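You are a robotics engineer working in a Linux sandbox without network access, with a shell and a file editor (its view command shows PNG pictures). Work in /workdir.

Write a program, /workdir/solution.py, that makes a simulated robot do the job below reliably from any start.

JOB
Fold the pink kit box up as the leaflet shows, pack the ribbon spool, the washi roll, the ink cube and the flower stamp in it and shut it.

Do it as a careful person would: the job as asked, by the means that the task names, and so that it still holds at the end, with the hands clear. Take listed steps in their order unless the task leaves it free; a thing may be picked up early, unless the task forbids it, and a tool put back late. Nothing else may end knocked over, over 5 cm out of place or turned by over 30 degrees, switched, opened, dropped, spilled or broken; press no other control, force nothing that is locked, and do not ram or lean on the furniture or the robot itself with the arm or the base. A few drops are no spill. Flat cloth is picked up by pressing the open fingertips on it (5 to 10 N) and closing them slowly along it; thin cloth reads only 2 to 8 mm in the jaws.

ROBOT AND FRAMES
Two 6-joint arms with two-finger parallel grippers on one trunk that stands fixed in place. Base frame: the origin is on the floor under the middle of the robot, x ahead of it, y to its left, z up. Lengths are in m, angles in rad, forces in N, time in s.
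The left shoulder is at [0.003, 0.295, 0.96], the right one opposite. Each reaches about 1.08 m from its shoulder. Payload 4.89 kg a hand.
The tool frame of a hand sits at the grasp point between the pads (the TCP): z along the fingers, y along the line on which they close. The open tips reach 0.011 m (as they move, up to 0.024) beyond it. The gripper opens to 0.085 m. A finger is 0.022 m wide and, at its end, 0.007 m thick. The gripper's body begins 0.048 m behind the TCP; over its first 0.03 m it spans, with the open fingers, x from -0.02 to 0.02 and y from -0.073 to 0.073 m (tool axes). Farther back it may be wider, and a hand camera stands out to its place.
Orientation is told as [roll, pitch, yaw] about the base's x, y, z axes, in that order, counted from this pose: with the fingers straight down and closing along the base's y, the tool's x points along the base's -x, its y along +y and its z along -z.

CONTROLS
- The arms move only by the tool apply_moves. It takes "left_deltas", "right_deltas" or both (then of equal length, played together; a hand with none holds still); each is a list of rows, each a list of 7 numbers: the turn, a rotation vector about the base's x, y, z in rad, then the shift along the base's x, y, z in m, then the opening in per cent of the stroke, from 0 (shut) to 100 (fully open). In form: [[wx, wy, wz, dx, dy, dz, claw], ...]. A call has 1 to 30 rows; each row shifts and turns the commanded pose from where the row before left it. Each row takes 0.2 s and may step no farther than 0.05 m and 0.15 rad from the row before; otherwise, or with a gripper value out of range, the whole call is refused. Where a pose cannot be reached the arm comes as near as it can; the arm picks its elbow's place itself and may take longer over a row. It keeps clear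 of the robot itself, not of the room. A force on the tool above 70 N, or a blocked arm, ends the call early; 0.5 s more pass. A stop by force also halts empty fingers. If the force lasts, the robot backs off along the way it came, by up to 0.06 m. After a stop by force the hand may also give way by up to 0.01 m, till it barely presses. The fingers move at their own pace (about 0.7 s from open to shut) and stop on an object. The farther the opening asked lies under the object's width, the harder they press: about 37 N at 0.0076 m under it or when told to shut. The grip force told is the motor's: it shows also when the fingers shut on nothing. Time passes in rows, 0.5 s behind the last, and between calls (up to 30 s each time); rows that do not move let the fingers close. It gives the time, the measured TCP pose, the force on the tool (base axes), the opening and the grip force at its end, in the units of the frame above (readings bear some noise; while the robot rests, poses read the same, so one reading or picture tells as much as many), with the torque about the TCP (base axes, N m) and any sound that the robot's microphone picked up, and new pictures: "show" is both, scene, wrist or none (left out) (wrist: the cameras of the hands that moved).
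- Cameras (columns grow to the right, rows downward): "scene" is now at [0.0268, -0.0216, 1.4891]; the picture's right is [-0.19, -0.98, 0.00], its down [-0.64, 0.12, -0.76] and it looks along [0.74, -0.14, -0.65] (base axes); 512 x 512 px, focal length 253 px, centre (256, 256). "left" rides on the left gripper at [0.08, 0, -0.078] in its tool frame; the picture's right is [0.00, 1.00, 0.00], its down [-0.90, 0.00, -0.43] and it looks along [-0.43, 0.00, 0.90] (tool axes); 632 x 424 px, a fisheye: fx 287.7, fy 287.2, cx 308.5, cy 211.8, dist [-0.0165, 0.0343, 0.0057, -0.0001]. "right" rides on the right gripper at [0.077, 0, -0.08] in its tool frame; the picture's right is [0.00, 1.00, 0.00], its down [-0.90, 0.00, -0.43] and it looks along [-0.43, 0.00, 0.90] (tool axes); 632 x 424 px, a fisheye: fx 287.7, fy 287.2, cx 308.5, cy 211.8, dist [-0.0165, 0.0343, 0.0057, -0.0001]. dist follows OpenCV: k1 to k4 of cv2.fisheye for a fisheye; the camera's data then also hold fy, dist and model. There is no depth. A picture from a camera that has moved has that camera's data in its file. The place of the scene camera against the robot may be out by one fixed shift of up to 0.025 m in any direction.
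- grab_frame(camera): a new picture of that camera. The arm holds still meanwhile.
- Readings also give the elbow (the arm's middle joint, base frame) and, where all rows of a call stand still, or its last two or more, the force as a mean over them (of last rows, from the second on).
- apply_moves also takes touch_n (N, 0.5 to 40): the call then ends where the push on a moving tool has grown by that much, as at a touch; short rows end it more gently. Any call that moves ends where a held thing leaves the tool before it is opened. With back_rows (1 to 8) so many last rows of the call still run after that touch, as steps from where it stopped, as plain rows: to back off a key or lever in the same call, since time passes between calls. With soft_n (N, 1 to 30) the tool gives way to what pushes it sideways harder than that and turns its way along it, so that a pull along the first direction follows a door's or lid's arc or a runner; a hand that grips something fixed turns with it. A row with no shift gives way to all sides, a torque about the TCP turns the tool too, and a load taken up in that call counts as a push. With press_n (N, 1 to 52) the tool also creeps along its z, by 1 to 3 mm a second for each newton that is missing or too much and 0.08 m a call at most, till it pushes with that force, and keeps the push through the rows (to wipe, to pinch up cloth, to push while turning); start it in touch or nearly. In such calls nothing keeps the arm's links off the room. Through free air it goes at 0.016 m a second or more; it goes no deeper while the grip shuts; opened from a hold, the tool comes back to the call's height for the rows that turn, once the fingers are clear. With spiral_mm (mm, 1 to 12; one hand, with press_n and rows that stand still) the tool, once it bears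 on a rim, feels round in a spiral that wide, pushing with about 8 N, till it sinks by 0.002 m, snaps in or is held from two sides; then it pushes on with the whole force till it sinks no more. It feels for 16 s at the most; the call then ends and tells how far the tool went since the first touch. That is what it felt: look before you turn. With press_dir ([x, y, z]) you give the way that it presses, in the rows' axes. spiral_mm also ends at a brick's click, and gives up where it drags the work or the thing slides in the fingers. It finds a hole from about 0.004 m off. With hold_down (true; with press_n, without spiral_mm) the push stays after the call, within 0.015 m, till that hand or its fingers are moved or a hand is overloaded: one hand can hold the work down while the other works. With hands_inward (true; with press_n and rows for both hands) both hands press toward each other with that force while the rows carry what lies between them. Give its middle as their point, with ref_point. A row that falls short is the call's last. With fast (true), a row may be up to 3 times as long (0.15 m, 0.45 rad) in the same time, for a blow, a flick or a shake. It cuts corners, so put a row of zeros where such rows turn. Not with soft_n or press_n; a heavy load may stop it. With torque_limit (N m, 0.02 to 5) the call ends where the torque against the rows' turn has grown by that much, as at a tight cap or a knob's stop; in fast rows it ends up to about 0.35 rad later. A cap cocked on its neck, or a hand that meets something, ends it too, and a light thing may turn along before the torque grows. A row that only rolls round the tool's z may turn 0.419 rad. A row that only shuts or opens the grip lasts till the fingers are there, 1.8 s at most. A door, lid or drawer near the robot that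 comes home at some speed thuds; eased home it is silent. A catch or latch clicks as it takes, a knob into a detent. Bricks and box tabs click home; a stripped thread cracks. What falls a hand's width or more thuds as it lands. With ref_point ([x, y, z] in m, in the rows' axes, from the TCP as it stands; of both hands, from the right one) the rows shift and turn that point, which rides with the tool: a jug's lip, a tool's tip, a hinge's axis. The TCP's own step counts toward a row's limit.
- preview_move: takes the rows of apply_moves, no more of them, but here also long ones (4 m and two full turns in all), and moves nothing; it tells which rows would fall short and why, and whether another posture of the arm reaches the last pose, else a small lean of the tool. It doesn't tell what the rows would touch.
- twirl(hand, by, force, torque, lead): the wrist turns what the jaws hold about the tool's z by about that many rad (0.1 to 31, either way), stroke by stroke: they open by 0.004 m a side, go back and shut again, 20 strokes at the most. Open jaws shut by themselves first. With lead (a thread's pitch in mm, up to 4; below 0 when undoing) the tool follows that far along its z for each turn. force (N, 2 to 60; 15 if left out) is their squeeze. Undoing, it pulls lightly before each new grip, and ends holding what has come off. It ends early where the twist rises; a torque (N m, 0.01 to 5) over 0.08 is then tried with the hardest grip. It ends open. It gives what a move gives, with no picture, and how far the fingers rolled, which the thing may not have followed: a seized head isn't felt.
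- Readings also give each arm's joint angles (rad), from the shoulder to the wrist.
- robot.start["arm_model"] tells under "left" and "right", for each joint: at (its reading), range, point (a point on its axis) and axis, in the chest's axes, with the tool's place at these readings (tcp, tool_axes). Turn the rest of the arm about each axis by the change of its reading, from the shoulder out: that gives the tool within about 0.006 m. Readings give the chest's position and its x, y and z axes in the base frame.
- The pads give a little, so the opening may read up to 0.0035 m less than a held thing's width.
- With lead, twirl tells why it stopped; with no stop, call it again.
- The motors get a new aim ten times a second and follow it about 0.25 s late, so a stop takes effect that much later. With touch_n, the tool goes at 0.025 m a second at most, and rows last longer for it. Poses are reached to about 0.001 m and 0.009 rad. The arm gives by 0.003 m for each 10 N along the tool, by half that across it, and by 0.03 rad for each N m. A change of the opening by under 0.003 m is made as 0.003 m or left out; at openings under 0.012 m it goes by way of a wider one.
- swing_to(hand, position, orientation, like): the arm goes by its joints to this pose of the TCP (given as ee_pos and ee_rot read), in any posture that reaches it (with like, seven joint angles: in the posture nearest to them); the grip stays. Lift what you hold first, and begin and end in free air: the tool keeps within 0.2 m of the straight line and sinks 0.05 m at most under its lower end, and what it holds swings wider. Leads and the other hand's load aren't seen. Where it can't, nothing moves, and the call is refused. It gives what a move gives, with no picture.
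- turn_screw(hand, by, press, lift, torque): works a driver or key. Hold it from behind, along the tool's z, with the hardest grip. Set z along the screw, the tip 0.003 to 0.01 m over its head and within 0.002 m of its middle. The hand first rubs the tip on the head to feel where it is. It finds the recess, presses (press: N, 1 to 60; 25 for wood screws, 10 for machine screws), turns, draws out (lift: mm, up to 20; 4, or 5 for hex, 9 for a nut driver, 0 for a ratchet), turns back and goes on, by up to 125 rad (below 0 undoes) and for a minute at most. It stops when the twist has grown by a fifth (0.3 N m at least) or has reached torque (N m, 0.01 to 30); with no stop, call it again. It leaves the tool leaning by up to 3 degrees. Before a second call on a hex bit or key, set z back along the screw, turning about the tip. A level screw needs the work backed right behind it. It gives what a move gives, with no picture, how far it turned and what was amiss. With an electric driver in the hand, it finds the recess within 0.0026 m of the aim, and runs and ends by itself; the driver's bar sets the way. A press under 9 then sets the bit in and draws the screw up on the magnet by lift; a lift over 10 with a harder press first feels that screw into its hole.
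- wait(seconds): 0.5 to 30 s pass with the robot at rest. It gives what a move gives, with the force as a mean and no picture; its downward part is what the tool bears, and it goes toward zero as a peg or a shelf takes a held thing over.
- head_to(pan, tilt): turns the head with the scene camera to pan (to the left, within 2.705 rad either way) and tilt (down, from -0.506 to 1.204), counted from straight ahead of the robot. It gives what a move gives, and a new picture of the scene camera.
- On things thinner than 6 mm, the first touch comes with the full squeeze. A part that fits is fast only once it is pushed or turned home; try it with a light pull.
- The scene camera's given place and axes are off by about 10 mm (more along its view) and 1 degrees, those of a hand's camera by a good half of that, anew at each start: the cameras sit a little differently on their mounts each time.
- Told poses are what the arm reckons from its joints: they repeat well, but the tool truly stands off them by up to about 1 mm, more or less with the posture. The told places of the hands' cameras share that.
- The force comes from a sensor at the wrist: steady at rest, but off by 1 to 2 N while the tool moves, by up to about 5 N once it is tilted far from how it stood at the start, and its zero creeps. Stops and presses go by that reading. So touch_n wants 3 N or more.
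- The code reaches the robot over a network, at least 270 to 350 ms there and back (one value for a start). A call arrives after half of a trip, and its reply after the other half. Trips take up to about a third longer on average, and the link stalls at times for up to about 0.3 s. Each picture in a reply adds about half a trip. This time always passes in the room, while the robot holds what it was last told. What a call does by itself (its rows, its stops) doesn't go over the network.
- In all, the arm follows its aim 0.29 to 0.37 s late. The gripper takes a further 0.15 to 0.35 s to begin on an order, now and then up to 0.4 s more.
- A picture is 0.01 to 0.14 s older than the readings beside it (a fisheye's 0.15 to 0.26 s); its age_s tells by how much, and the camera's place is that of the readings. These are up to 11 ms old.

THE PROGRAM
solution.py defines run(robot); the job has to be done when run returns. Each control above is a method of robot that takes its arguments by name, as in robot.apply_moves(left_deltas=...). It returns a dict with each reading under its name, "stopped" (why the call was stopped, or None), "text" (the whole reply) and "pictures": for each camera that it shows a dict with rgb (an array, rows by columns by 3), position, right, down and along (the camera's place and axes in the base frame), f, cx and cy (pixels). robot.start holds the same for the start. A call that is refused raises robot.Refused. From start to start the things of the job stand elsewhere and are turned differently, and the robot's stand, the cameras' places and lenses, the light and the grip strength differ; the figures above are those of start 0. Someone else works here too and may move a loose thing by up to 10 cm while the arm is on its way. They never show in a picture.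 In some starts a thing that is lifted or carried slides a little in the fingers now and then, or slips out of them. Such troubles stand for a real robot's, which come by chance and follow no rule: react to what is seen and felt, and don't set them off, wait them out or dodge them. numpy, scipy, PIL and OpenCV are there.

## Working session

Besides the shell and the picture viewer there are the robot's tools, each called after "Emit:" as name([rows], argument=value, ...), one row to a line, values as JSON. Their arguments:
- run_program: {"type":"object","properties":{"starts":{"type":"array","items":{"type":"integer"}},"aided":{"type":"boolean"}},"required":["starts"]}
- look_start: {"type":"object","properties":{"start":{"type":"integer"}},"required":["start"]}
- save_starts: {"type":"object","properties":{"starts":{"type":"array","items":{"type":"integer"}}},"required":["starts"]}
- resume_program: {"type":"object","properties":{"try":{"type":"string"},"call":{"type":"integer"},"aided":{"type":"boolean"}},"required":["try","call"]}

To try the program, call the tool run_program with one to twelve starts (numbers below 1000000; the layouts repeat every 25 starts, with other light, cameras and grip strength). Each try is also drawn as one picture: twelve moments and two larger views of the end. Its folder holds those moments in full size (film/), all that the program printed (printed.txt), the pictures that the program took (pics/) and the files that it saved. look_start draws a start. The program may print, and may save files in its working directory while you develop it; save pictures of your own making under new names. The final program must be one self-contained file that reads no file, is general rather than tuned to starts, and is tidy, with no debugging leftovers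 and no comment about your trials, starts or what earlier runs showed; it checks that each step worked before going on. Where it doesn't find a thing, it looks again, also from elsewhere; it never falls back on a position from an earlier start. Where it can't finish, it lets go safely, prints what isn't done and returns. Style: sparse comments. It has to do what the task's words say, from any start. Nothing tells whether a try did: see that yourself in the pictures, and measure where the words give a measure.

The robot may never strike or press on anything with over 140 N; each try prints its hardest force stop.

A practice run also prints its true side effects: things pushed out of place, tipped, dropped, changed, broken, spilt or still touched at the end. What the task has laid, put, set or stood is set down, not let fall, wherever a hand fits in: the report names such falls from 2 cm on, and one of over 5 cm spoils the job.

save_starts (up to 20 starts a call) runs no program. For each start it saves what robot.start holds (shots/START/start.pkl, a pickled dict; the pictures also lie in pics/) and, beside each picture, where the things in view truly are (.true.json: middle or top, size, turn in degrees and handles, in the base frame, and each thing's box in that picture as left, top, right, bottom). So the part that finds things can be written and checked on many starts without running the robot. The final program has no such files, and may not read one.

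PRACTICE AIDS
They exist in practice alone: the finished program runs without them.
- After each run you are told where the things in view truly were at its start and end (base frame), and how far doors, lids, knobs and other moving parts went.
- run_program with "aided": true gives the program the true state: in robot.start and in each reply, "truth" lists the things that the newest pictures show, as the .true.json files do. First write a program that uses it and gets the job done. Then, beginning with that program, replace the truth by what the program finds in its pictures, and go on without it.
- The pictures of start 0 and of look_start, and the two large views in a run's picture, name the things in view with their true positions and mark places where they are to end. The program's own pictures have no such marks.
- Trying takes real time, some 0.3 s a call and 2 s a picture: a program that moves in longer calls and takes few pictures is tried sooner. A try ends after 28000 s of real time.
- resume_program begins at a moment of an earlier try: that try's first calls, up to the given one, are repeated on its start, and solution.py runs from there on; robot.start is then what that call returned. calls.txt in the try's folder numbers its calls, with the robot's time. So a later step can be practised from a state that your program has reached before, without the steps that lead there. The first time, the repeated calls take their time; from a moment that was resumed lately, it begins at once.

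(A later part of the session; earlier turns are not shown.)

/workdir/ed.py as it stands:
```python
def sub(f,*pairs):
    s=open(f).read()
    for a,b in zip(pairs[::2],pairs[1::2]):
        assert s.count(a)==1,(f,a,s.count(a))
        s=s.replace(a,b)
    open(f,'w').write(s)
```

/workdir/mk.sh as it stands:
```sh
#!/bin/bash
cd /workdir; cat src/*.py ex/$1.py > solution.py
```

Emit:
run_program(starts=[605,516,265,259,262,541], aided=true)

```text
start 605: the program ran to its end; ended at 407 s after 144 calls; force stops 0; side effects: kit box is still touched; picture: runs/049_start605/film.png
truly, at the start (base frame, m): pink kit box middle [0.772, -0.118, 0.741], turned 23.0 degrees; ribbon spool middle [0.919, -0.426, 0.754], turned -173.0 degrees; pink kit box inside top [0.771, -0.116, 0.743], turned 23.0 degrees; washi roll middle [0.843, -0.433, 0.752], turned -173.0 degrees; ink cube middle [0.911, -0.34, 0.754], turned -178.0 degrees; flower stamp middle [0.838, -0.347, 0.754], turned -178.0 degrees; pink kit box left lid wing middle [0.614, 0.009, 0.741], turned to 0.0 degrees (shut 90.0, open 0.0); pink kit box left back ear middle [0.639, -0.077, 0.741], turned to 0.0 degrees (shut 90.0, open 0.0); pink kit box lid middle [0.702, 0.044, 0.741], turned to -0.0 degrees (shut 90.0, open 0.0); pink kit box lid flap middle [0.67, 0.118, 0.741], turned to 0.0 degrees (shut 90.0, open 0.0); pink kit box back wall middle [0.736, -0.034, 0.741], turned to -0.0 degrees (shut 90.0, open 0.0); pink kit box left side middle [0.675, -0.16, 0.741], turned to -0.0 degrees (shut 90.0, open 0.0); pink kit box right lid wing middle [0.788, 0.084, 0.741], turned to 0.0 degrees (shut 90.0, open 0.0); pink kit box right back ear middle [0.833, 0.007, 0.741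], turned to 0.0 degrees (shut 90.0, open 0.0); pink kit box left front ear middle [0.712, -0.244, 0.741], turned to -0.0 degrees (shut 90.0, open 0.0); pink kit box right side middle [0.869, -0.076, 0.741], turned to -0.0 degrees (shut 90.0, open 0.0)
truly, at the end (base frame, m): pink kit box middle [0.731, 0.005, 0.741], turned 0.0 degrees; ribbon spool middle [0.919, -0.426, 0.754], turned -173.0 degrees; pink kit box inside top [0.731, 0.007, 0.743], turned 0.0 degrees; washi roll middle [0.843, -0.433, 0.752], turned -173.0 degrees; ink cube middle [0.911, -0.34, 0.754], turned -178.0 degrees; flower stamp middle [0.838, -0.347, 0.754], turned -178.0 degrees; pink kit box back wall middle [0.731, 0.096, 0.741], turned to 0.2 degrees (shut 90.0, open 0.0); pink kit box left back ear middle [0.676, 0.07, 0.766], turned to 84.9 degrees (shut 90.0, open 0.0); pink kit box right back ear middle [0.786, 0.071, 0.766], turned to 85.9 degrees (shut 90.0, open 0.0); pink kit box left side middle [0.65, 0.004, 0.766], turned to 89.2 degrees (shut 90.0, open 0.0); pink kit box right side middle [0.813, 0.006, 0.766], turned to 89.2 degrees (shut 90.0, open 0.0); pink kit box inner wall middle [0.732, -0.055, 0.766], turned to 89.7 degrees (shut 90.0, open 0.0); pink kit box wall top middle [0.732, -0.058, 0.79], turned to 89.4 degrees (shut 90.0, open 0.0); pink kit box front wall middle [0.732, -0.062, 0.766], turned to 89.4 degrees (shut 90.0, open 0.0); pink kit box left front ear middle [0.679, -0.059, 0.766], turned to 89.6 degrees (shut 90.0, open 0.0); pink kit box right front ear middle [0.785, -0.058, 0.766], turned to 89.6 degrees (shut 90.0, open 0.0)
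truly, parts that move: pink kit box left lid wing turns from 90 (shut) to 0 (open) degrees: 0 at the start, 0 to 0.3 on the way, 0.3 at the end; pink kit box left back ear turns from 90 (shut) to 0 (open) degrees: 0 at the start, -19.4 to 146.3 on the way, 84.9 at the end; pink kit box lid turns from 90 (shut) to 0 (open) degrees: -0 at the start, -0.3 to 0.5 on the way, -0 at the end; pink kit box lid flap turns from 90 (shut) to 0 (open) degrees: 0 at the start, 0 to 0.1 on the way, 0.1 at the end; pink kit box back wall turns from 90 (shut) to 0 (open) degrees: -0 at the start, -0.3 to 0.4 on the way, 0.2 at the end; pink kit box left side turns from 90 (shut) to 0 (open) degrees: -0 at the start, -0 to 143.1 on the way, 89.2 at the end; pink kit box right lid wing turns from 90 (shut) to 0 (open) degrees: 0 at the start, 0 to 0.3 on the way, 0.3 at the end; pink kit box right back ear turns from 90 (shut) to 0 (open) degrees: 0 at the start, -17.5 to 146.9 on the way, 85.9 at the end

start 516: the program ran to its end; ended at 439 s after 157 calls; force stops 0; side effects: kit box is still touched; picture: runs/049_start516/film.png
truly, at the start (base frame, m): pink kit box middle [0.744, -0.14, 0.741], turned -11.0 degrees; ribbon spool middle [0.822, -0.528, 0.754], turned -139.0 degrees; pink kit box inside top [0.744, -0.138, 0.743], turned -11.0 degrees; washi roll middle [0.763, -0.575, 0.752], turned -139.0 degrees; ink cube middle [0.769, -0.461, 0.754], turned -144.0 degrees; flower stamp middle [0.711, -0.507, 0.754], turned -144.0 degrees; pink kit box left back ear middle [0.658, -0.031, 0.741], turned to 0.0 degrees (shut 90.0, open 0.0); pink kit box left side middle [0.64, -0.119, 0.741], turned to -0.0 degrees (shut 90.0, open 0.0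); pink kit box left lid wing middle [0.686, 0.055, 0.741], turned to 0.0 degrees (shut 90.0, open 0.0); pink kit box left front ear middle [0.622, -0.21, 0.741], turned to -0.0 degrees (shut 90.0, open 0.0); pink kit box back wall middle [0.762, -0.051, 0.741], turned to -0.0 degrees (shut 90.0, open 0.0); pink kit box lid middle [0.779, 0.033, 0.741], turned to -0.0 degrees (shut 90.0, open 0.0); pink kit box front wall middle [0.726, -0.229, 0.741], turned to -0.0 degrees (shut 90.0, open 0.0); pink kit box wall top middle [0.72, -0.256, 0.741], turned to -0.0 degrees (shut 90.0, open 0.0); pink kit box inner wall middle [0.715, -0.282, 0.741], turned to 0.0 degrees (shut 90.0, open 0.0); pink kit box lid flap middle [0.795, 0.112, 0.741], turned to 0.0 degrees (shut 90.0, open 0.0)
truly, at the end (base frame, m): pink kit box middle [0.744, -0.137, 0.741], turned -11.0 degrees; ribbon spool middle [0.822, -0.528, 0.754], turned -139.0 degrees; pink kit box inside top [0.744, -0.135, 0.743], turned -11.0 degrees; washi roll middle [0.763, -0.575, 0.752], turned -139.0 degrees; ink cube middle [0.769, -0.461, 0.754], turned -144.0 degrees; flower stamp middle [0.711, -0.507, 0.754], turned -144.0 degrees; pink kit box back wall middle [0.762, -0.048, 0.741], turned to 0.3 degrees (shut 90.0, open 0.0); pink kit box left back ear middle [0.703, -0.063, 0.766], turned to 87.0 degrees (shut 90.0, open 0.0); pink kit box right back ear middle [0.811, -0.084, 0.766], turned to 85.7 degrees (shut 90.0, open 0.0); pink kit box left side middle [0.664, -0.121, 0.766], turned to 89.3 degrees (shut 90.0, open 0.0); pink kit box right side middle [0.824, -0.153, 0.766], turned to 89.3 degrees (shut 90.0, open 0.0); pink kit box inner wall middle [0.732, -0.196, 0.766], turned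 to 88.6 degrees (shut 90.0, open 0.0); pink kit box wall top middle [0.731, -0.199, 0.789], turned to 90.6 degrees (shut 90.0, open 0.0); pink kit box front wall middle [0.731, -0.203, 0.766], turned to 89.4 degrees (shut 90.0, open 0.0); pink kit box left front ear middle [0.68, -0.189, 0.766], turned to 89.6 degrees (shut 90.0, open 0.0); pink kit box right front ear middle [0.783, -0.21, 0.766], turned to 89.6 degrees (shut 90.0, open 0.0)
truly, parts that move: pink kit box left back ear turns from 90 (shut) to 0 (open) degrees: 0 at the start, -18.3 to 148.8 on the way, 87 at the end; pink kit box left side turns from 90 (shut) to 0 (open) degrees: -0 at the start, -0 to 142.7 on the way, 89.3 at the end; pink kit box left lid wing turns from 90 (shut) to 0 (open) degrees: 0 at the start, 0 to 0.3 on the way, 0.3 at the end; pink kit box left front ear turns from 90 (shut) to 0 (open) degrees: -0 at the start, -18.3 to 148.1 on the way, 89.6 at the end; pink kit box back wall turns from 90 (shut) to 0 (open) degrees: -0 at the start, -0.5 to 0.6 on the way, 0.3 at the end; pink kit box lid turns from 90 (shut) to 0 (open) degrees: -0 at the start, -0.2 to 0.3 on the way, -0.1 at the end; pink kit box front wall turns from 90 (shut) to 0 (open) degrees: -0 at the start, -0 to 92 on the way, 89.4 at the end; pink kit box wall top turns from 90 (shut) to 0 (open) degrees: -0 at the start, -0.6 to 99.1 on the way, 90.6 at the end

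start 265: the program ran to its end; ended at 516 s after 185 calls; force stops 0; side effects: kit box is still touched; picture: runs/049_start265/film.png
truly, at the start (base frame, m): pink kit box middle [0.816, -0.147, 0.741], turned 107.0 degrees; ribbon spool middle [0.863, -0.494, 0.754], turned -179.0 degrees; pink kit box inside top [0.815, -0.147, 0.743], turned 107.0 degrees; washi roll middle [0.787, -0.491, 0.752], turned -179.0 degrees; ink cube middle [0.866, -0.408, 0.754], turned 176.0 degrees; flower stamp middle [0.792, -0.405, 0.754], turned 176.0 degrees; pink kit box right lid wing middle [0.617, -0.107, 0.741], turned to 0.0 degrees (shut 90.0, open 0.0); pink kit box right back ear middle [0.7, -0.071, 0.741], turned to 0.0 degrees (shut 90.0, open 0.0); pink kit box lid middle [0.647, -0.197, 0.741], turned to -0.0 degrees (shut 90.0, open 0.0); pink kit box right side middle [0.786, -0.045, 0.741], turned to -0.0 degrees (shut 90.0, open 0.0); pink kit box lid flap middle [0.57, -0.22, 0.741], turned to -0.0 degrees (shut 90.0, open 0.0); pink kit box back wall middle [0.729, -0.172, 0.741], turned to -0.0 degrees (shut 90.0, open 0.0); pink kit box left lid wing middle [0.672, -0.289, 0.741], turned to 0.0 degrees (shut 90.0, open 0.0); pink kit box right front ear middle [0.875, -0.019, 0.741], turned to -0.0 degrees (shut 90.0, open 0.0)
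truly, at the end (base frame, m): pink kit box middle [0.694, 0.005, 0.741], turned -12.0 degrees; ribbon spool middle [0.863, -0.494, 0.754], turned -179.0 degrees; pink kit box inside top [0.694, 0.007, 0.743], turned -12.0 degrees; washi roll middle [0.787, -0.491, 0.752], turned -179.0 degrees; ink cube middle [0.866, -0.408, 0.754], turned 176.0 degrees; flower stamp middle [0.792, -0.405, 0.754], turned 176.0 degrees; pink kit box back wall middle [0.712, 0.094, 0.741], turned to 0.3 degrees (shut 90.0, open 0.0); pink kit box left back ear middle [0.653, 0.079, 0.766], turned to 87.3 degrees (shut 90.0, open 0.0); pink kit box right back ear middle [0.76, 0.057, 0.766], turned to 86.7 degrees (shut 90.0, open 0.0); pink kit box left side middle [0.614, 0.022, 0.766], turned to 89.3 degrees (shut 90.0, open 0.0); pink kit box right side middle [0.774, -0.012, 0.766], turned to 89.3 degrees (shut 90.0, open 0.0); pink kit box inner wall middle [0.681, -0.053, 0.766], turned to 88.9 degrees (shut 90.0, open 0.0); pink kit box wall top middle [0.681, -0.057, 0.79], turned to 90.3 degrees (shut 90.0, open 0.0); pink kit box front wall middle [0.68, -0.06, 0.766], turned to 89.4 degrees (shut 90.0, open 0.0); pink kit box left front ear middle [0.629, -0.046, 0.766], turned to 89.6 degrees (shut 90.0, open 0.0); pink kit box right front ear middle [0.732, -0.068, 0.766], turned to 89.6 degrees (shut 90.0, open 0.0)
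truly, parts that move: pink kit box right lid wing turns from 90 (shut) to 0 (open) degrees: 0 at the start, 0 to 0.3 on the way, 0.3 at the end; pink kit box right back ear turns from 90 (shut) to 0 (open) degrees: 0 at the start, -10.8 to 147.5 on the way, 86.7 at the end; pink kit box lid turns from 90 (shut) to 0 (open) degrees: -0 at the start, -0.1 to 1.1 on the way, -0.1 at the end; pink kit box right side turns from 90 (shut) to 0 (open) degrees: -0 at the start, -0 to 139.7 on the way, 89.3 at the end; pink kit box lid flap turns from 90 (shut) to 0 (open) degrees: -0 at the start, -0 to 0.2 on the way, 0.2 at the end; pink kit box back wall turns from 90 (shut) to 0 (open) degrees: -0 at the start, -1.4 to 1.1 on the way, 0.3 at the end; pink kit box left lid wing turns from 90 (shut) to 0 (open) degrees: 0 at the start, 0 to 0.3 on the way, 0.3 at the end; pink kit box right front ear turns from 90 (shut) to 0 (open) degrees: -0 at the start, -10.8 to 146.8 on the way, 89.6 at the end

start 259: the program ran to its end; ended at 391 s after 141 calls; force stops 0; side effects: kit box is still touched; picture: runs/049_start259/film.png
truly, at the start (base frame, m): pink kit box middle [0.721, -0.096, 0.741], turned -16.0 degrees; ribbon spool middle [0.916, -0.493, 0.754], turned 177.0 degrees; pink kit box inside top [0.721, -0.095, 0.743], turned -16.0 degrees; washi roll middle [0.841, -0.486, 0.752], turned 177.0 degrees; ink cube middle [0.925, -0.407, 0.754], turned 172.0 degrees; flower stamp middle [0.851, -0.4, 0.754], turned 172.0 degrees; pink kit box left back ear middle [0.643, 0.019, 0.741], turned to 0.0 degrees (shut 90.0, open 0.0); pink kit box left side middle [0.619, -0.068, 0.741], turned to -0.0 degrees (shut 90.0, open 0.0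); pink kit box left lid wing middle [0.677, 0.102, 0.741], turned to 0.0 degrees (shut 90.0, open 0.0); pink kit box left front ear middle [0.594, -0.157, 0.741], turned to -0.0 degrees (shut 90.0, open 0.0); pink kit box back wall middle [0.745, -0.009, 0.741], turned to -0.0 degrees (shut 90.0, open 0.0); pink kit box lid middle [0.768, 0.074, 0.741], turned to -0.0 degrees (shut 90.0, open 0.0); pink kit box front wall middle [0.697, -0.184, 0.741], turned to -0.0 degrees (shut 90.0, open 0.0); pink kit box wall top middle [0.689, -0.21, 0.741], turned to -0.0 degrees (shut 90.0, open 0.0); pink kit box inner wall middle [0.682, -0.236, 0.741], turned to 0.0 degrees (shut 90.0, open 0.0); pink kit box lid flap middle [0.79, 0.152, 0.741], turned to 0.0 degrees (shut 90.0, open 0.0)
truly, at the end (base frame, m): pink kit box middle [0.722, -0.095, 0.741], turned -18.0 degrees; ribbon spool middle [0.916, -0.493, 0.754], turned 177.0 degrees; pink kit box inside top [0.722, -0.093, 0.743], turned -18.0 degrees; washi roll middle [0.841, -0.486, 0.752], turned 177.0 degrees; ink cube middle [0.925, -0.407, 0.754], turned 172.0 degrees; flower stamp middle [0.851, -0.4, 0.754], turned 172.0 degrees; pink kit box back wall middle [0.749, -0.008, 0.742], turned to 0.3 degrees (shut 90.0, open 0.0); pink kit box left back ear middle [0.689, -0.017, 0.766], turned to 87.2 degrees (shut 90.0, open 0.0); pink kit box right back ear middle [0.794, -0.05, 0.766], turned to 87.3 degrees (shut 90.0, open 0.0); pink kit box left side middle [0.644, -0.07, 0.766], turned to 89.4 degrees (shut 90.0, open 0.0); pink kit box right side middle [0.8, -0.12, 0.766], turned to 89.4 degrees (shut 90.0, open 0.0); pink kit box inner wall middle [0.704, -0.152, 0.766], turned to 88.0 degrees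 (shut 90.0, open 0.0); pink kit box wall top middle [0.702, -0.155, 0.789], turned to 91.1 degrees (shut 90.0, open 0.0); pink kit box front wall middle [0.701, -0.158, 0.766], turned to 89.4 degrees (shut 90.0, open 0.0); pink kit box left front ear middle [0.652, -0.139, 0.766], turned to 89.6 degrees (shut 90.0, open 0.0); pink kit box right front ear middle [0.753, -0.171, 0.766], turned to 89.6 degrees (shut 90.0, open 0.0)
truly, parts that move: pink kit box left back ear turns from 90 (shut) to 0 (open) degrees: 0 at the start, -18.5 to 148.9 on the way, 87.2 at the end; pink kit box left side turns from 90 (shut) to 0 (open) degrees: -0 at the start, -0 to 142.8 on the way, 89.4 at the end; pink kit box left lid wing turns from 90 (shut) to 0 (open) degrees: 0 at the start, 0 to 0.3 on the way, 0.3 at the end; pink kit box left front ear turns from 90 (shut) to 0 (open) degrees: -0 at the start, -18.5 to 148.1 on the way, 89.6 at the end; pink kit box back wall turns from 90 (shut) to 0 (open) degrees: -0 at the start, -0.5 to 0.3 on the way, 0.3 at the end; pink kit box lid turns from 90 (shut) to 0 (open) degrees: -0 at the start, -0.1 to 0.5 on the way, 0 at the end; pink kit box front wall turns from 90 (shut) to 0 (open) degrees: -0 at the start, -1.3 to 91.6 on the way, 89.4 at the end; pink kit box wall top turns from 90 (shut) to 0 (open) degrees: -0 at the start, -0.5 to 98.5 on the way, 91.1 at the end

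start 262: the program ran to its end; ended at 406 s after 145 calls; force stops 0; side effects: kit box is still touched; picture: runs/049_start262/film.png
truly, at the start (base frame, m): pink kit box middle [0.76, -0.028, 0.741], turned -8.0 degrees; ribbon spool middle [0.84, -0.351, 0.754], turned -171.0 degrees; pink kit box inside top [0.76, -0.027, 0.743], turned -8.0 degrees; washi roll middle [0.764, -0.359, 0.752], turned -171.0 degrees; ink cube middle [0.83, -0.266, 0.754], turned -176.0 degrees; flower stamp middle [0.757, -0.274, 0.754], turned -176.0 degrees; pink kit box left back ear middle [0.668, 0.075, 0.741], turned to 0.0 degrees (shut 90.0, open 0.0); pink kit box left side middle [0.655, -0.014, 0.741], turned to -0.0 degrees (shut 90.0, open 0.0); pink kit box left lid wing middle [0.69, 0.162, 0.741], turned to 0.0 degrees (shut 90.0, open 0.0); pink kit box left front ear middle [0.643, -0.106, 0.741], turned to -0.0 degrees (shut 90.0, open 0.0); pink kit box back wall middle [0.772, 0.062, 0.741], turned to -0.0 degrees (shut 90.0, open 0.0); pink kit box lid middle [0.784, 0.146, 0.741], turned to -0.0 degrees (shut 90.0, open 0.0); pink kit box front wall middle [0.748, -0.118, 0.741], turned to -0.0 degrees (shut 90.0, open 0.0); pink kit box wall top middle [0.744, -0.146, 0.741], turned to -0.0 degrees (shut 90.0, open 0.0); pink kit box lid flap middle [0.795, 0.226, 0.741], turned to 0.0 degrees (shut 90.0, open 0.0); pink kit box inner wall middle [0.74, -0.172, 0.741], turned to 0.0 degrees (shut 90.0, open 0.0)
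truly, at the end (base frame, m): pink kit box middle [0.732, 0.003, 0.741], turned 0.0 degrees; ribbon spool middle [0.84, -0.351, 0.754], turned -171.0 degrees; pink kit box inside top [0.732, 0.005, 0.743], turned 0.0 degrees; washi roll middle [0.764, -0.359, 0.752], turned -171.0 degrees; ink cube middle [0.83, -0.266, 0.754], turned -176.0 degrees; flower stamp middle [0.757, -0.274, 0.754], turned -176.0 degrees; pink kit box back wall middle [0.732, 0.094, 0.741], turned to 0.3 degrees (shut 90.0, open 0.0); pink kit box right back ear middle [0.787, 0.069, 0.766], turned to 85.7 degrees (shut 90.0, open 0.0); pink kit box left back ear middle [0.677, 0.068, 0.766], turned to 86.8 degrees (shut 90.0, open 0.0); pink kit box right side middle [0.814, 0.003, 0.766], turned to 89.4 degrees (shut 90.0, open 0.0); pink kit box left side middle [0.65, 0.004, 0.766], turned to 89.4 degrees (shut 90.0, open 0.0); pink kit box inner wall middle [0.732, -0.056, 0.766], turned to 87.7 degrees (shut 90.0, open 0.0); pink kit box wall top middle [0.732, -0.06, 0.789], turned to 91.4 degrees (shut 90.0, open 0.0); pink kit box front wall middle [0.732, -0.063, 0.766], turned to 89.4 degrees (shut 90.0, open 0.0); pink kit box right front ear middle [0.784, -0.06, 0.766], turned to 89.6 degrees (shut 90.0, open 0.0); pink kit box left front ear middle [0.679, -0.06, 0.766], turned to 89.6 degrees (shut 90.0, open 0.0)
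truly, parts that move: pink kit box left back ear turns from 90 (shut) to 0 (open) degrees: 0 at the start, -20.2 to 148.2 on the way, 86.8 at the end; pink kit box left side turns from 90 (shut) to 0 (open) degrees: -0 at the start, -0 to 143.4 on the way, 89.4 at the end; pink kit box left lid wing turns from 90 (shut) to 0 (open) degrees: 0 at the start, 0 to 0.3 on the way, 0.3 at the end; pink kit box left front ear turns from 90 (shut) to 0 (open) degrees: -0 at the start, -20.3 to 149.9 on the way, 89.6 at the end; pink kit box back wall turns from 90 (shut) to 0 (open) degrees: -0 at the start, -0.7 to 0.4 on the way, 0.3 at the end; pink kit box lid turns from 90 (shut) to 0 (open) degrees: -0 at the start, -0.1 to 0.6 on the way, -0 at the end; pink kit box front wall turns from 90 (shut) to 0 (open) degrees: -0 at the start, -2.2 to 91.3 on the way, 89.4 at the end; pink kit box wall top turns from 90 (shut) to 0 (open) degrees: -0 at the start, -0.1 to 98.8 on the way, 91.4 at the end

start 541: the program ran to its end; ended at 428 s after 157 calls; force stops 0; side effects: kit box is still touched; picture: runs/049_start541/film.png
truly, at the start (base frame, m): pink kit box middle [0.744, -0.14, 0.741], turned -11.0 degrees; ribbon spool middle [0.822, -0.528, 0.754], turned -139.0 degrees; pink kit box inside top [0.744, -0.138, 0.743], turned -11.0 degrees; washi roll middle [0.763, -0.575, 0.752], turned -139.0 degrees; ink cube middle [0.769, -0.461, 0.754], turned -144.0 degrees; flower stamp middle [0.711, -0.507, 0.754], turned -144.0 degrees; pink kit box left lid wing middle [0.686, 0.055, 0.741], turned to 0.0 degrees (shut 90.0, open 0.0); pink kit box left back ear middle [0.658, -0.031, 0.741], turned to 0.0 degrees (shut 90.0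, open 0.0); pink kit box lid middle [0.779, 0.033, 0.741], turned to -0.0 degrees (shut 90.0, open 0.0); pink kit box back wall middle [0.762, -0.051, 0.741], turned to -0.0 degrees (shut 90.0, open 0.0); pink kit box left side middle [0.64, -0.119, 0.741], turned to -0.0 degrees (shut 90.0, open 0.0); pink kit box lid flap middle [0.795, 0.112, 0.741], turned to 0.0 degrees (shut 90.0, open 0.0); pink kit box right lid wing middle [0.872, 0.017, 0.741], turned to 0.0 degrees (shut 90.0, open 0.0); pink kit box left front ear middle [0.622, -0.21, 0.741], turned to -0.0 degrees (shut 90.0, open 0.0); pink kit box right back ear middle [0.865, -0.072, 0.741], turned to 0.0 degrees (shut 90.0, open 0.0); pink kit box front wall middle [0.726, -0.229, 0.741], turned to -0.0 degrees (shut 90.0, open 0.0)
truly, at the end (base frame, m): pink kit box middle [0.745, -0.137, 0.741], turned -11.0 degrees; ribbon spool middle [0.822, -0.528, 0.754], turned -139.0 degrees; pink kit box inside top [0.745, -0.135, 0.743], turned -11.0 degrees; washi roll middle [0.763, -0.575, 0.752], turned -139.0 degrees; ink cube middle [0.769, -0.461, 0.754], turned -144.0 degrees; flower stamp middle [0.711, -0.507, 0.754], turned -144.0 degrees; pink kit box back wall middle [0.762, -0.048, 0.742], turned to 0.6 degrees (shut 90.0, open 0.0); pink kit box left back ear middle [0.703, -0.063, 0.766], turned to 85.8 degrees (shut 90.0, open 0.0); pink kit box right back ear middle [0.811, -0.084, 0.766], turned to 87.1 degrees (shut 90.0, open 0.0); pink kit box left side middle [0.664, -0.121, 0.766], turned to 89.3 degrees (shut 90.0, open 0.0); pink kit box right side middle [0.825, -0.152, 0.766], turned to 89.3 degrees (shut 90.0, open 0.0); pink kit box inner wall middle [0.733, -0.196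, 0.766], turned to 88.9 degrees (shut 90.0, open 0.0); pink kit box wall top middle [0.733, -0.199, 0.79], turned to 90.3 degrees (shut 90.0, open 0.0); pink kit box front wall middle [0.732, -0.203, 0.766], turned to 89.4 degrees (shut 90.0, open 0.0); pink kit box left front ear middle [0.681, -0.189, 0.766], turned to 89.6 degrees (shut 90.0, open 0.0); pink kit box right front ear middle [0.784, -0.209, 0.766], turned to 89.6 degrees (shut 90.0, open 0.0)
truly, parts that move: pink kit box left lid wing turns from 90 (shut) to 0 (open) degrees: 0 at the start, 0 to 0.3 on the way, 0.2 at the end; pink kit box left back ear turns from 90 (shut) to 0 (open) degrees: 0 at the start, -19.5 to 146.5 on the way, 85.8 at the end; pink kit box lid turns from 90 (shut) to 0 (open) degrees: -0 at the start, -0.1 to 0.5 on the way, -0.1 at the end; pink kit box back wall turns from 90 (shut) to 0 (open) degrees: -0 at the start, -0.1 to 1.1 on the way, 0.6 at the end; pink kit box left side turns from 90 (shut) to 0 (open) degrees: -0 at the start, -0 to 143.2 on the way, 89.3 at the end; pink kit box lid flap turns from 90 (shut) to 0 (open) degrees: 0 at the start, 0 to 0.2 on the way, 0.2 at the end; pink kit box right lid wing turns from 90 (shut) to 0 (open) degrees: 0 at the start, 0 to 0.3 on the way, 0.3 at the end; pink kit box left front ear turns from 90 (shut) to 0 (open) degrees: -0 at the start, -19.6 to 149 on the way, 89.6 at the end
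```

```bash
cd /workdir && for d in runs/049_*; do echo $d; grep -E " over tcp" $d/log.txt | cut -c1-150; grep -B30 -m1 " open tcp" $d/log.txt | grep "locate" | tail -1 | sed -E 's/.*true/true/'; grep -E " (open|astride|down|pinch|jam) tcp.*top" $d/log.txt | sed -E 's/ box.*//; s/tcp\[[^]]*\] //; s/ [LR]be=[0-9]+//g'; done
```

```text
runs/049_start259
  #39 t111 l over tcp[-29.  29.  40.] e[-1.8 -0.7  5.5] F[-8.   2.2 13.6] w62.8/6 | 
  #57 t154 r over tcp[ 30. -30.  40.] e[ 3.4 -0.1  4.8] F[5.7 0.4 9. ] w63.6/5 | 
true 0 fr=28 Lbe=87 Lfe=87 Ls=82 Rbe=87 Rfe=87 Rs=84 top=25
  #125 t360 r open e[-0.3  0.2  1.4] F[0.1 0.1 4. ] w47.2/1 | fr=91 in=12 Lfe=99 Ls=83 Rfe=99 Rs=83 top=60
  #127 t362 r astride e[-0.3  1.3  3.4] F[-0.7  1.5  7.4] w47.6/2 | fr=91 in=15 Lfe=93 Ls=91 Rfe=93 Rs=91 top=98
  #131 t369 r down e[-0.5  0.7 -0.2] F[-1.3  2.5  1.6] w32.4/1 | fr=90 in=52 Lfe=90 Ls=91 Rfe=90 Rs=91 top=98
  #136 t378 r pinch e[-0.3 -1.3 -2.1] F[-0.2 -2.4 -2.9] w9.2/7 | fr=90 in=108 Lfe=90 Ls=88 Rfe=90 Rs=88 top=73
runs/049_start262
  #40 t111 r over tcp[-28. -29.  41.] e[-1.4  0.7  5.7] F[-7.  -1.1 13.3] w61.9/6 | 
  #51 t143 r over tcp[ 29. -30.  41.] e[2.3 0.3 5.8] F[ 4.2 -0.8 10.5] w61.2/4 | 
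true 0 fr=28 Lbe=87 Lfe=88 Ls=85 Rbe=86 Rfe=87 Rs=82 top=26
  #129 t376 r open e[0.7 0.6 1. ] F[ 0.2 -0.4  3. ] w46.0/0 | fr=91 in=9 Lfe=99 Ls=85 Rfe=99 Rs=85 top=67
  #131 t378 r astride e[0.8 1.1 3.1] F[0.2 0.8 6.7] w46.4/2 | fr=91 in=15 Lfe=93 Ls=91 Rfe=93 Rs=91 top=98
  #135 t384 r down e[ 1.1 -0.2  2.1] F[ 0.7 -0.2  5. ] w32.3/2 | fr=90 in=51 Lfe=90 Ls=91 Rfe=90 Rs=91 top=98
  #140 t393 r pinch e[ 0.7 -2.6 -0.6] F[ 2.  -5.7  0.7] w9.1/31 | fr=90 in=109 Lfe=90 Ls=88 Rfe=90 Rs=88 top=71
runs/049_start265
  #40 t108 r over tcp[-30. -30.  41.] e[-3.   0.2  5.9] F[-4.7  1.1 11.2] w63.1/5 | 
  #57 t158 l over tcp[29.  0. 41.] e[1.7 0.2 5.8] F[ 4.8  2.  10.6] w62.4/4 | 
true 0 fr=37 Lbe=87 Lfe=89 Ls=84 Rbe=87 Rfe=86 Rs=82 top=16
  #168 t485 r open e[0.  0.6 1.3] F[ 1.2 -0.9  3.1] w46.4/0 | fr=92 in=9 Lfe=102 Ls=83 Rfe=104 Rs=83 top=63
  #170 t488 r astride e[0.3 1.6 4.3] F[-0.6  1.5  8.1] w47.5/2 | fr=91 in=14 Lfe=95 Ls=92 Rfe=95 Rs=92 top=98
  #174 t494 r down e[0.2 1.  1.3] F[1.  1.6 3.2] w32.9/1 | fr=90 in=53 Lfe=91 Ls=92 Rfe=91 Rs=92 top=98
  #180 t503 r pinch e[ 0.1 -0.5 -1.4] F[-1.7 -2.8 -1.7] w9.2/24 | fr=90 in=109 Lfe=90 Ls=88 Rfe=90 Rs=88 top=71
runs/049_start516
  #40 t117 r over tcp[-28. -30.  40.] e[-0.8  0.2  5.4] F[-5.5 -0.8 12.9] w62.9/6 | 
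  #52 t151 r over tcp[ 29. -30.  41.] e[2.4 0.1 6.1] F[ 3.4 -0.1 11.6] w62.1/4 | 
true 0 fr=29 Lbe=87 Lfe=87 Ls=83 Rbe=86 Rfe=87 Rs=83 top=24
  #141 t409 r open e[0.7 0.6 1.5] F[ 0.2 -0.2  4. ] w46.4/0 | fr=92 in=10 Lfe=103 Ls=83 Rfe=103 Rs=83 top=62
  #143 t411 r astride e[0.7 1.8 3.7] F[0.6 1.7 8. ] w47.6/2 | fr=91 in=14 Lfe=94 Ls=91 Rfe=94 Rs=91 top=99
  #147 t418 r down e[0.2 0.4 0.3] F[0.4 1.8 2. ] w32.8/1 | fr=90 in=53 Lfe=90 Ls=91 Rfe=90 Rs=91 top=98
  #152 t426 r pinch e[ 0.5 -1.2 -1.2] F[-0.2 -2.5 -1.8] w9.3/25 | fr=90 in=109 Lfe=90 Ls=88 Rfe=90 Rs=88 top=71
runs/049_start541
  #40 t114 r over tcp[-28. -30.  39.] e[-0.7  0.1  4.6] F[-5.  -1.3 13.5] w62.4/5 | 
  #51 t147 r over tcp[ 29. -30.  41.] e[2.5 0.5 6.4] F[ 5.3 -0.4 11.2] w63.2/5 | 
true 0 fr=35 Lbe=86 Lfe=87 Ls=84 Rbe=87 Rfe=87 Rs=84 top=18
  #141 t397 r open e[ 0.6 -0.1  1. ] F[-0.1 -0.5  4.2] w46.4/0 | fr=91 in=9 Lfe=99 Ls=84 Rfe=100 Rs=84 top=64
  #143 t399 r astride e[0.5 0.8 3.6] F[0.1 1.7 9. ] w47.7/2 | fr=91 in=14 Lfe=93 Ls=91 Rfe=93 Rs=91 top=98
  #147 t407 r down e[-0.1  0.1 -0.3] F[ 2.   3.8 -0.3] w32.8/2 | fr=88 in=53 Lfe=90 Ls=91 Rfe=90 Rs=90 top=97
  #152 t415 r pinch e[ 0.3 -2.1 -1.5] F[ 0.4 -2.  -4.4] w9.1/18 | bk=1 fr=90 in=109 Lfe=90 Ls=89 Rfe=90 Rs=89 top=72
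runs/049_start605
  #39 t110 r over tcp[-28. -30.  40.] e[-1.1  0.2  5.6] F[-7.5  0.2 12. ] w62.0/7 | 
  #50 t142 r over tcp[ 31. -30.  40.] e[ 3.8 -0.4  5.5] F[6.3 0.8 8.8] w62.5/5 | 
true 0 fr=27 Lbe=85 Lfe=88 Ls=85 Rbe=86 Rfe=87 Rs=82 top=26
  #128 t378 r open e[ 0.3 -0.1  1.4] F[ 0.6 -0.4  2.7] w46.4/0 | fr=91 in=9 Lfe=98 Ls=85 Rfe=99 Rs=85 top=66
  #130 t380 r astride e[0.  0.1 3.8] F[0.8 0.7 7. ] w47.3/1 | fr=91 in=15 Lfe=93 Ls=91 Rfe=93 Rs=91 top=98
  #134 t387 r down e[ 0.  -0.3  0.6] F[1.6 2.8 1.7] w31.9/1 | fr=90 in=54 Lfe=90 Ls=91 Rfe=90 Rs=91 top=98
  #139 t395 r pinch e[ 0.1 -0.9 -1. ] F[ 3.   0.4 -3. ] w9.2/30 | fr=90 in=109 Lfe=90 Ls=88 Rfe=90 Rs=88 top=71
```

```bash
cd /workdir && PYTHONPATH=. python3 -c "
from ed import sub
sub('src/37_pack.py', 'base, 159, 86)', 'base, 169, 86)')
" && ./mk.sh k1 && grep -n "169, 86" solution.py
```

```text
1286:        [Crease("stand a side up", ("side", side), WALL, (0, -30, 30), base, 169, 86) for side in (-1, 1)],
```

Emit:
run_program(starts=[605,516,265,254], aided=true)

```text
start 605: the program ran to its end; ended at 530 s after 186 calls; force stops 0; side effects: kit box is still touched; picture: runs/050_start605/film.png
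truly, at the start (base frame, m): pink kit box middle [0.772, -0.118, 0.741], turned 23.0 degrees; ribbon spool middle [0.919, -0.426, 0.754], turned -173.0 degrees; pink kit box inside top [0.771, -0.116, 0.743], turned 23.0 degrees; washi roll middle [0.843, -0.433, 0.752], turned -173.0 degrees; ink cube middle [0.911, -0.34, 0.754], turned -178.0 degrees; flower stamp middle [0.838, -0.347, 0.754], turned -178.0 degrees; pink kit box left lid wing middle [0.614, 0.009, 0.741], turned to 0.0 degrees (shut 90.0, open 0.0); pink kit box left back ear middle [0.639, -0.077, 0.741], turned to 0.0 degrees (shut 90.0, open 0.0); pink kit box lid middle [0.702, 0.044, 0.741], turned to -0.0 degrees (shut 90.0, open 0.0); pink kit box lid flap middle [0.67, 0.118, 0.741], turned to 0.0 degrees (shut 90.0, open 0.0); pink kit box back wall middle [0.736, -0.034, 0.741], turned to -0.0 degrees (shut 90.0, open 0.0); pink kit box left side middle [0.675, -0.16, 0.741], turned to -0.0 degrees (shut 90.0, open 0.0); pink kit box right lid wing middle [0.788, 0.084, 0.741], turned to 0.0 degrees (shut 90.0, open 0.0); pink kit box right back ear middle [0.833, 0.007, 0.741], turned to 0.0 degrees (shut 90.0, open 0.0); pink kit box left front ear middle [0.712, -0.244, 0.741], turned to -0.0 degrees (shut 90.0, open 0.0); pink kit box right side middle [0.869, -0.076, 0.741], turned to -0.0 degrees (shut 90.0, open 0.0)
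truly, at the end (base frame, m): pink kit box middle [0.733, 0.005, 0.741], turned 0.0 degrees; ribbon spool middle [0.919, -0.426, 0.754], turned -173.0 degrees; pink kit box inside top [0.733, 0.007, 0.743], turned 0.0 degrees; washi roll middle [0.843, -0.433, 0.752], turned -173.0 degrees; ink cube middle [0.911, -0.34, 0.754], turned -178.0 degrees; flower stamp middle [0.838, -0.347, 0.754], turned -178.0 degrees; pink kit box back wall middle [0.733, 0.096, 0.741], turned to 0.3 degrees (shut 90.0, open 0.0); pink kit box left back ear middle [0.678, 0.071, 0.766], turned to 85.5 degrees (shut 90.0, open 0.0); pink kit box right back ear middle [0.787, 0.07, 0.766], turned to 85.7 degrees (shut 90.0, open 0.0); pink kit box left side middle [0.651, 0.005, 0.766], turned to 89.6 degrees (shut 90.0, open 0.0); pink kit box right side middle [0.814, 0.005, 0.766], turned to 89.6 degrees (shut 90.0, open 0.0); pink kit box inner wall middle [0.733, -0.054, 0.766], turned to 86.6 degrees (shut 90.0, open 0.0); pink kit box wall top middle [0.733, -0.058, 0.789], turned to 92.6 degrees (shut 90.0, open 0.0); pink kit box front wall middle [0.733, -0.062, 0.766], turned to 89.4 degrees (shut 90.0, open 0.0); pink kit box left front ear middle [0.68, -0.058, 0.766], turned to 89.6 degrees (shut 90.0, open 0.0); pink kit box right front ear middle [0.785, -0.058, 0.766], turned to 89.6 degrees (shut 90.0, open 0.0)
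truly, parts that move: pink kit box left lid wing turns from 90 (shut) to 0 (open) degrees: 0 at the start, 0 to 0.3 on the way, 0.2 at the end; pink kit box left back ear turns from 90 (shut) to 0 (open) degrees: 0 at the start, -46.1 to 146.7 on the way, 85.5 at the end; pink kit box lid turns from 90 (shut) to 0 (open) degrees: -0 at the start, -0.2 to 2.5 on the way, -0.1 at the end; pink kit box lid flap turns from 90 (shut) to 0 (open) degrees: 0 at the start, 0 to 0.1 on the way, 0.1 at the end; pink kit box back wall turns from 90 (shut) to 0 (open) degrees: -0 at the start, -3.3 to 0.5 on the way, 0.3 at the end; pink kit box left side turns from 90 (shut) to 0 (open) degrees: -0 at the start, -0 to 151.3 on the way, 89.6 at the end; pink kit box right lid wing turns from 90 (shut) to 0 (open) degrees: 0 at the start, 0 to 0.3 on the way, 0.2 at the end; pink kit box right back ear turns from 90 (shut) to 0 (open) degrees: 0 at the start, -21.1 to 146.6 on the way, 85.7 at the end

start 516: the program ran to its end; ended at 446 s after 158 calls; force stops 0; side effects: kit box is still touched; picture: runs/050_start516/film.png
truly, at the start (base frame, m): pink kit box middle [0.744, -0.14, 0.741], turned -11.0 degrees; ribbon spool middle [0.822, -0.528, 0.754], turned -139.0 degrees; pink kit box inside top [0.744, -0.138, 0.743], turned -11.0 degrees; washi roll middle [0.763, -0.575, 0.752], turned -139.0 degrees; ink cube middle [0.769, -0.461, 0.754], turned -144.0 degrees; flower stamp middle [0.711, -0.507, 0.754], turned -144.0 degrees; pink kit box left back ear middle [0.658, -0.031, 0.741], turned to 0.0 degrees (shut 90.0, open 0.0); pink kit box left side middle [0.64, -0.119, 0.741], turned to -0.0 degrees (shut 90.0, open 0.0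); pink kit box left lid wing middle [0.686, 0.055, 0.741], turned to 0.0 degrees (shut 90.0, open 0.0); pink kit box left front ear middle [0.622, -0.21, 0.741], turned to -0.0 degrees (shut 90.0, open 0.0); pink kit box back wall middle [0.762, -0.051, 0.741], turned to -0.0 degrees (shut 90.0, open 0.0); pink kit box lid middle [0.779, 0.033, 0.741], turned to -0.0 degrees (shut 90.0, open 0.0); pink kit box front wall middle [0.726, -0.229, 0.741], turned to -0.0 degrees (shut 90.0, open 0.0); pink kit box wall top middle [0.72, -0.256, 0.741], turned to -0.0 degrees (shut 90.0, open 0.0); pink kit box inner wall middle [0.715, -0.282, 0.741], turned to 0.0 degrees (shut 90.0, open 0.0); pink kit box lid flap middle [0.795, 0.112, 0.741], turned to 0.0 degrees (shut 90.0, open 0.0)
truly, at the end (base frame, m): pink kit box middle [0.746, -0.137, 0.741], turned -10.0 degrees; ribbon spool middle [0.822, -0.528, 0.754], turned -139.0 degrees; pink kit box inside top [0.746, -0.135, 0.743], turned -10.0 degrees; washi roll middle [0.763, -0.575, 0.752], turned -139.0 degrees; ink cube middle [0.769, -0.461, 0.754], turned -144.0 degrees; flower stamp middle [0.711, -0.507, 0.754], turned -144.0 degrees; pink kit box back wall middle [0.762, -0.048, 0.741], turned to 0.3 degrees (shut 90.0, open 0.0); pink kit box left back ear middle [0.703, -0.064, 0.766], turned to 86.9 degrees (shut 90.0, open 0.0); pink kit box right back ear middle [0.811, -0.083, 0.765], turned to 85.8 degrees (shut 90.0, open 0.0); pink kit box left side middle [0.665, -0.122, 0.766], turned to 89.4 degrees (shut 90.0, open 0.0); pink kit box right side middle [0.826, -0.152, 0.766], turned to 89.7 degrees (shut 90.0, open 0.0); pink kit box inner wall middle [0.735, -0.196, 0.766], turned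 to 87.8 degrees (shut 90.0, open 0.0); pink kit box wall top middle [0.734, -0.2, 0.789], turned to 91.3 degrees (shut 90.0, open 0.0); pink kit box front wall middle [0.734, -0.203, 0.766], turned to 89.4 degrees (shut 90.0, open 0.0); pink kit box left front ear middle [0.683, -0.19, 0.766], turned to 89.6 degrees (shut 90.0, open 0.0); pink kit box right front ear middle [0.786, -0.209, 0.766], turned to 89.6 degrees (shut 90.0, open 0.0)
truly, parts that move: pink kit box left back ear turns from 90 (shut) to 0 (open) degrees: 0 at the start, -27.9 to 148.6 on the way, 86.9 at the end; pink kit box left side turns from 90 (shut) to 0 (open) degrees: -0 at the start, -0 to 146.7 on the way, 89.4 at the end; pink kit box left lid wing turns from 90 (shut) to 0 (open) degrees: 0 at the start, 0 to 0.3 on the way, 0.3 at the end; pink kit box left front ear turns from 90 (shut) to 0 (open) degrees: -0 at the start, -27.9 to 149.3 on the way, 89.6 at the end; pink kit box back wall turns from 90 (shut) to 0 (open) degrees: -0 at the start, -0.1 to 0.3 on the way, 0.3 at the end; pink kit box lid turns from 90 (shut) to 0 (open) degrees: -0 at the start, -0.2 to 0.1 on the way, -0.1 at the end; pink kit box front wall turns from 90 (shut) to 0 (open) degrees: -0 at the start, -0.1 to 92.2 on the way, 89.4 at the end; pink kit box wall top turns from 90 (shut) to 0 (open) degrees: -0 at the start, -0.6 to 98.9 on the way, 91.3 at the end

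start 265: the program ran to its end; ended at 534 s after 193 calls; force stops 0; side effects: kit box is still touched; picture: runs/050_start265/film.png
truly, at the start (base frame, m): pink kit box middle [0.816, -0.147, 0.741], turned 107.0 degrees; ribbon spool middle [0.863, -0.494, 0.754], turned -179.0 degrees; pink kit box inside top [0.815, -0.147, 0.743], turned 107.0 degrees; washi roll middle [0.787, -0.491, 0.752], turned -179.0 degrees; ink cube middle [0.866, -0.408, 0.754], turned 176.0 degrees; flower stamp middle [0.792, -0.405, 0.754], turned 176.0 degrees; pink kit box right lid wing middle [0.617, -0.107, 0.741], turned to 0.0 degrees (shut 90.0, open 0.0); pink kit box right back ear middle [0.7, -0.071, 0.741], turned to 0.0 degrees (shut 90.0, open 0.0); pink kit box lid middle [0.647, -0.197, 0.741], turned to -0.0 degrees (shut 90.0, open 0.0); pink kit box right side middle [0.786, -0.045, 0.741], turned to -0.0 degrees (shut 90.0, open 0.0); pink kit box lid flap middle [0.57, -0.22, 0.741], turned to -0.0 degrees (shut 90.0, open 0.0); pink kit box back wall middle [0.729, -0.172, 0.741], turned to -0.0 degrees (shut 90.0, open 0.0); pink kit box left lid wing middle [0.672, -0.289, 0.741], turned to 0.0 degrees (shut 90.0, open 0.0); pink kit box right front ear middle [0.875, -0.019, 0.741], turned to -0.0 degrees (shut 90.0, open 0.0)
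truly, at the end (base frame, m): pink kit box middle [0.692, 0.003, 0.741], turned -12.0 degrees; ribbon spool middle [0.863, -0.494, 0.754], turned -179.0 degrees; pink kit box inside top [0.692, 0.005, 0.743], turned -12.0 degrees; washi roll middle [0.787, -0.491, 0.752], turned -179.0 degrees; ink cube middle [0.866, -0.408, 0.754], turned 176.0 degrees; flower stamp middle [0.792, -0.405, 0.754], turned 176.0 degrees; pink kit box back wall middle [0.71, 0.092, 0.741], turned to 0.3 degrees (shut 90.0, open 0.0); pink kit box left back ear middle [0.651, 0.078, 0.766], turned to 86.1 degrees (shut 90.0, open 0.0); pink kit box right back ear middle [0.759, 0.055, 0.766], turned to 87.0 degrees (shut 90.0, open 0.0); pink kit box left side middle [0.612, 0.02, 0.766], turned to 89.3 degrees (shut 90.0, open 0.0); pink kit box right side middle [0.772, -0.014, 0.766], turned to 89.3 degrees (shut 90.0, open 0.0); pink kit box inner wall middle [0.679, -0.055, 0.766], turned to 88.5 degrees (shut 90.0, open 0.0); pink kit box wall top middle [0.679, -0.059, 0.789], turned to 90.7 degrees (shut 90.0, open 0.0); pink kit box front wall middle [0.678, -0.062, 0.766], turned to 89.4 degrees (shut 90.0, open 0.0); pink kit box left front ear middle [0.627, -0.048, 0.766], turned to 89.6 degrees (shut 90.0, open 0.0); pink kit box right front ear middle [0.73, -0.07, 0.766], turned to 89.6 degrees (shut 90.0, open 0.0)
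truly, parts that move: pink kit box right lid wing turns from 90 (shut) to 0 (open) degrees: 0 at the start, 0 to 0.3 on the way, 0.3 at the end; pink kit box right back ear turns from 90 (shut) to 0 (open) degrees: 0 at the start, -27.4 to 149.3 on the way, 87 at the end; pink kit box lid turns from 90 (shut) to 0 (open) degrees: -0 at the start, -0.1 to 0.3 on the way, -0.1 at the end; pink kit box right side turns from 90 (shut) to 0 (open) degrees: -0 at the start, -0 to 146.1 on the way, 89.3 at the end; pink kit box lid flap turns from 90 (shut) to 0 (open) degrees: -0 at the start, -0 to 0.2 on the way, 0.2 at the end; pink kit box back wall turns from 90 (shut) to 0 (open) degrees: -0 at the start, -0.2 to 0.3 on the way, 0.3 at the end; pink kit box left lid wing turns from 90 (shut) to 0 (open) degrees: 0 at the start, 0 to 0.3 on the way, 0.3 at the end; pink kit box right front ear turns from 90 (shut) to 0 (open) degrees: -0 at the start, -27.5 to 148.1 on the way, 89.6 at the end

start 254: the program ran to its end; ended at 474 s after 163 calls; force stops 0; side effects: kit box is still touched; picture: runs/050_start254/film.png
truly, at the start (base frame, m): pink kit box middle [0.754, 0.279, 0.742], turned -53.0 degrees; ribbon spool middle [0.984, 0.021, 0.754], turned -150.0 degrees; pink kit box inside top [0.756, 0.28, 0.743], turned -53.0 degrees; washi roll middle [0.916, -0.013, 0.752], turned -150.0 degrees; ink cube middle [0.945, 0.098, 0.754], turned -156.0 degrees; flower stamp middle [0.879, 0.064, 0.754], turned -156.0 degrees; pink kit box left side middle [0.69, 0.363, 0.742], turned to -0.0 degrees (shut 90.0, open 0.0); pink kit box left back ear middle [0.762, 0.417, 0.742], turned to 0.0 degrees (shut 90.0, open 0.0);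 pink kit box left front ear middle [0.617, 0.307, 0.742], turned to -0.0 degrees (shut 90.0, open 0.0); pink kit box left lid wing middle [0.839, 0.463, 0.742], turned to -0.0 degrees (shut 90.0, open 0.0); pink kit box back wall middle [0.826, 0.334, 0.742], turned to 0.1 degrees (shut 90.0, open 0.0); pink kit box front wall middle [0.682, 0.224, 0.742], turned to -0.0 degrees (shut 90.0, open 0.0); pink kit box wall top middle [0.66, 0.207, 0.742], turned to -0.0 degrees (shut 90.0, open 0.0); pink kit box inner wall middle [0.639, 0.191, 0.742], turned to 0.0 degrees (shut 90.0, open 0.0); pink kit box lid middle [0.894, 0.386, 0.742], turned to 0.3 degrees (shut 90.0, open 0.0); muslin middle [0.529, 0.743, 0.76], its own corners [[0.459, 0.688, 0.746], [0.498, 0.685, 0.741], [0.627, 0.756, 0.742], [0.483, 0.805, 0.741]], 25% lying open
truly, at the end (base frame, m): pink kit box middle [0.693, 0.26, 0.741], turned 20.0 degrees; ribbon spool middle [0.984, 0.021, 0.754], turned -150.0 degrees; pink kit box inside top [0.692, 0.261, 0.743], turned 20.0 degrees; washi roll middle [0.916, -0.013, 0.752], turned -150.0 degrees; ink cube middle [0.945, 0.098, 0.754], turned -156.0 degrees; flower stamp middle [0.879, 0.064, 0.754], turned -156.0 degrees; pink kit box back wall middle [0.662, 0.345, 0.742], turned to 0.6 degrees (shut 90.0, open 0.0); pink kit box right back ear middle [0.723, 0.339, 0.766], turned to 86.1 degrees (shut 90.0, open 0.0); pink kit box left back ear middle [0.62, 0.303, 0.765], turned to 86.0 degrees (shut 90.0, open 0.0); pink kit box right side middle [0.77, 0.287, 0.766], turned to 89.4 degrees (shut 90.0, open 0.0); pink kit box left side middle [0.616, 0.232, 0.766], turned to 90.2 degrees (shut 90.0, open 0.0); pink kit box inner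 wall middle [0.713, 0.203, 0.766], turned to 87.3 degrees (shut 90.0, open 0.0); pink kit box wall top middle [0.714, 0.2, 0.789], turned to 91.8 degrees (shut 90.0, open 0.0); pink kit box front wall middle [0.715, 0.197, 0.766], turned to 89.4 degrees (shut 90.0, open 0.0); pink kit box right front ear middle [0.763, 0.217, 0.766], turned to 89.6 degrees (shut 90.0, open 0.0); pink kit box left front ear middle [0.665, 0.182, 0.765], turned to 89.6 degrees (shut 90.0, open 0.0)
truly, parts that move: pink kit box left side turns from 90 (shut) to 0 (open) degrees: -0 at the start, -0 to 150.5 on the way, 90.2 at the end; pink kit box left back ear turns from 90 (shut) to 0 (open) degrees: 0 at the start, -43.3 to 148.2 on the way, 86 at the end; pink kit box left front ear turns from 90 (shut) to 0 (open) degrees: -0 at the start, -43.4 to 148.3 on the way, 89.6 at the end; pink kit box left lid wing turns from 90 (shut) to 0 (open) degrees: -0 at the start, -0 to 0.3 on the way, 0.3 at the end; pink kit box back wall turns from 90 (shut) to 0 (open) degrees: 0.1 at the start, -0.4 to 1 on the way, 0.6 at the end; pink kit box front wall turns from 90 (shut) to 0 (open) degrees: -0 at the start, -0.2 to 90.8 on the way, 89.4 at the end; pink kit box wall top turns from 90 (shut) to 0 (open) degrees: -0 at the start, -0 to 98.8 on the way, 91.8 at the end; pink kit box inner wall turns from 90 (shut) to 0 (open) degrees: 0 at the start, 0 to 108.9 on the way, 87.3 at the end
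```

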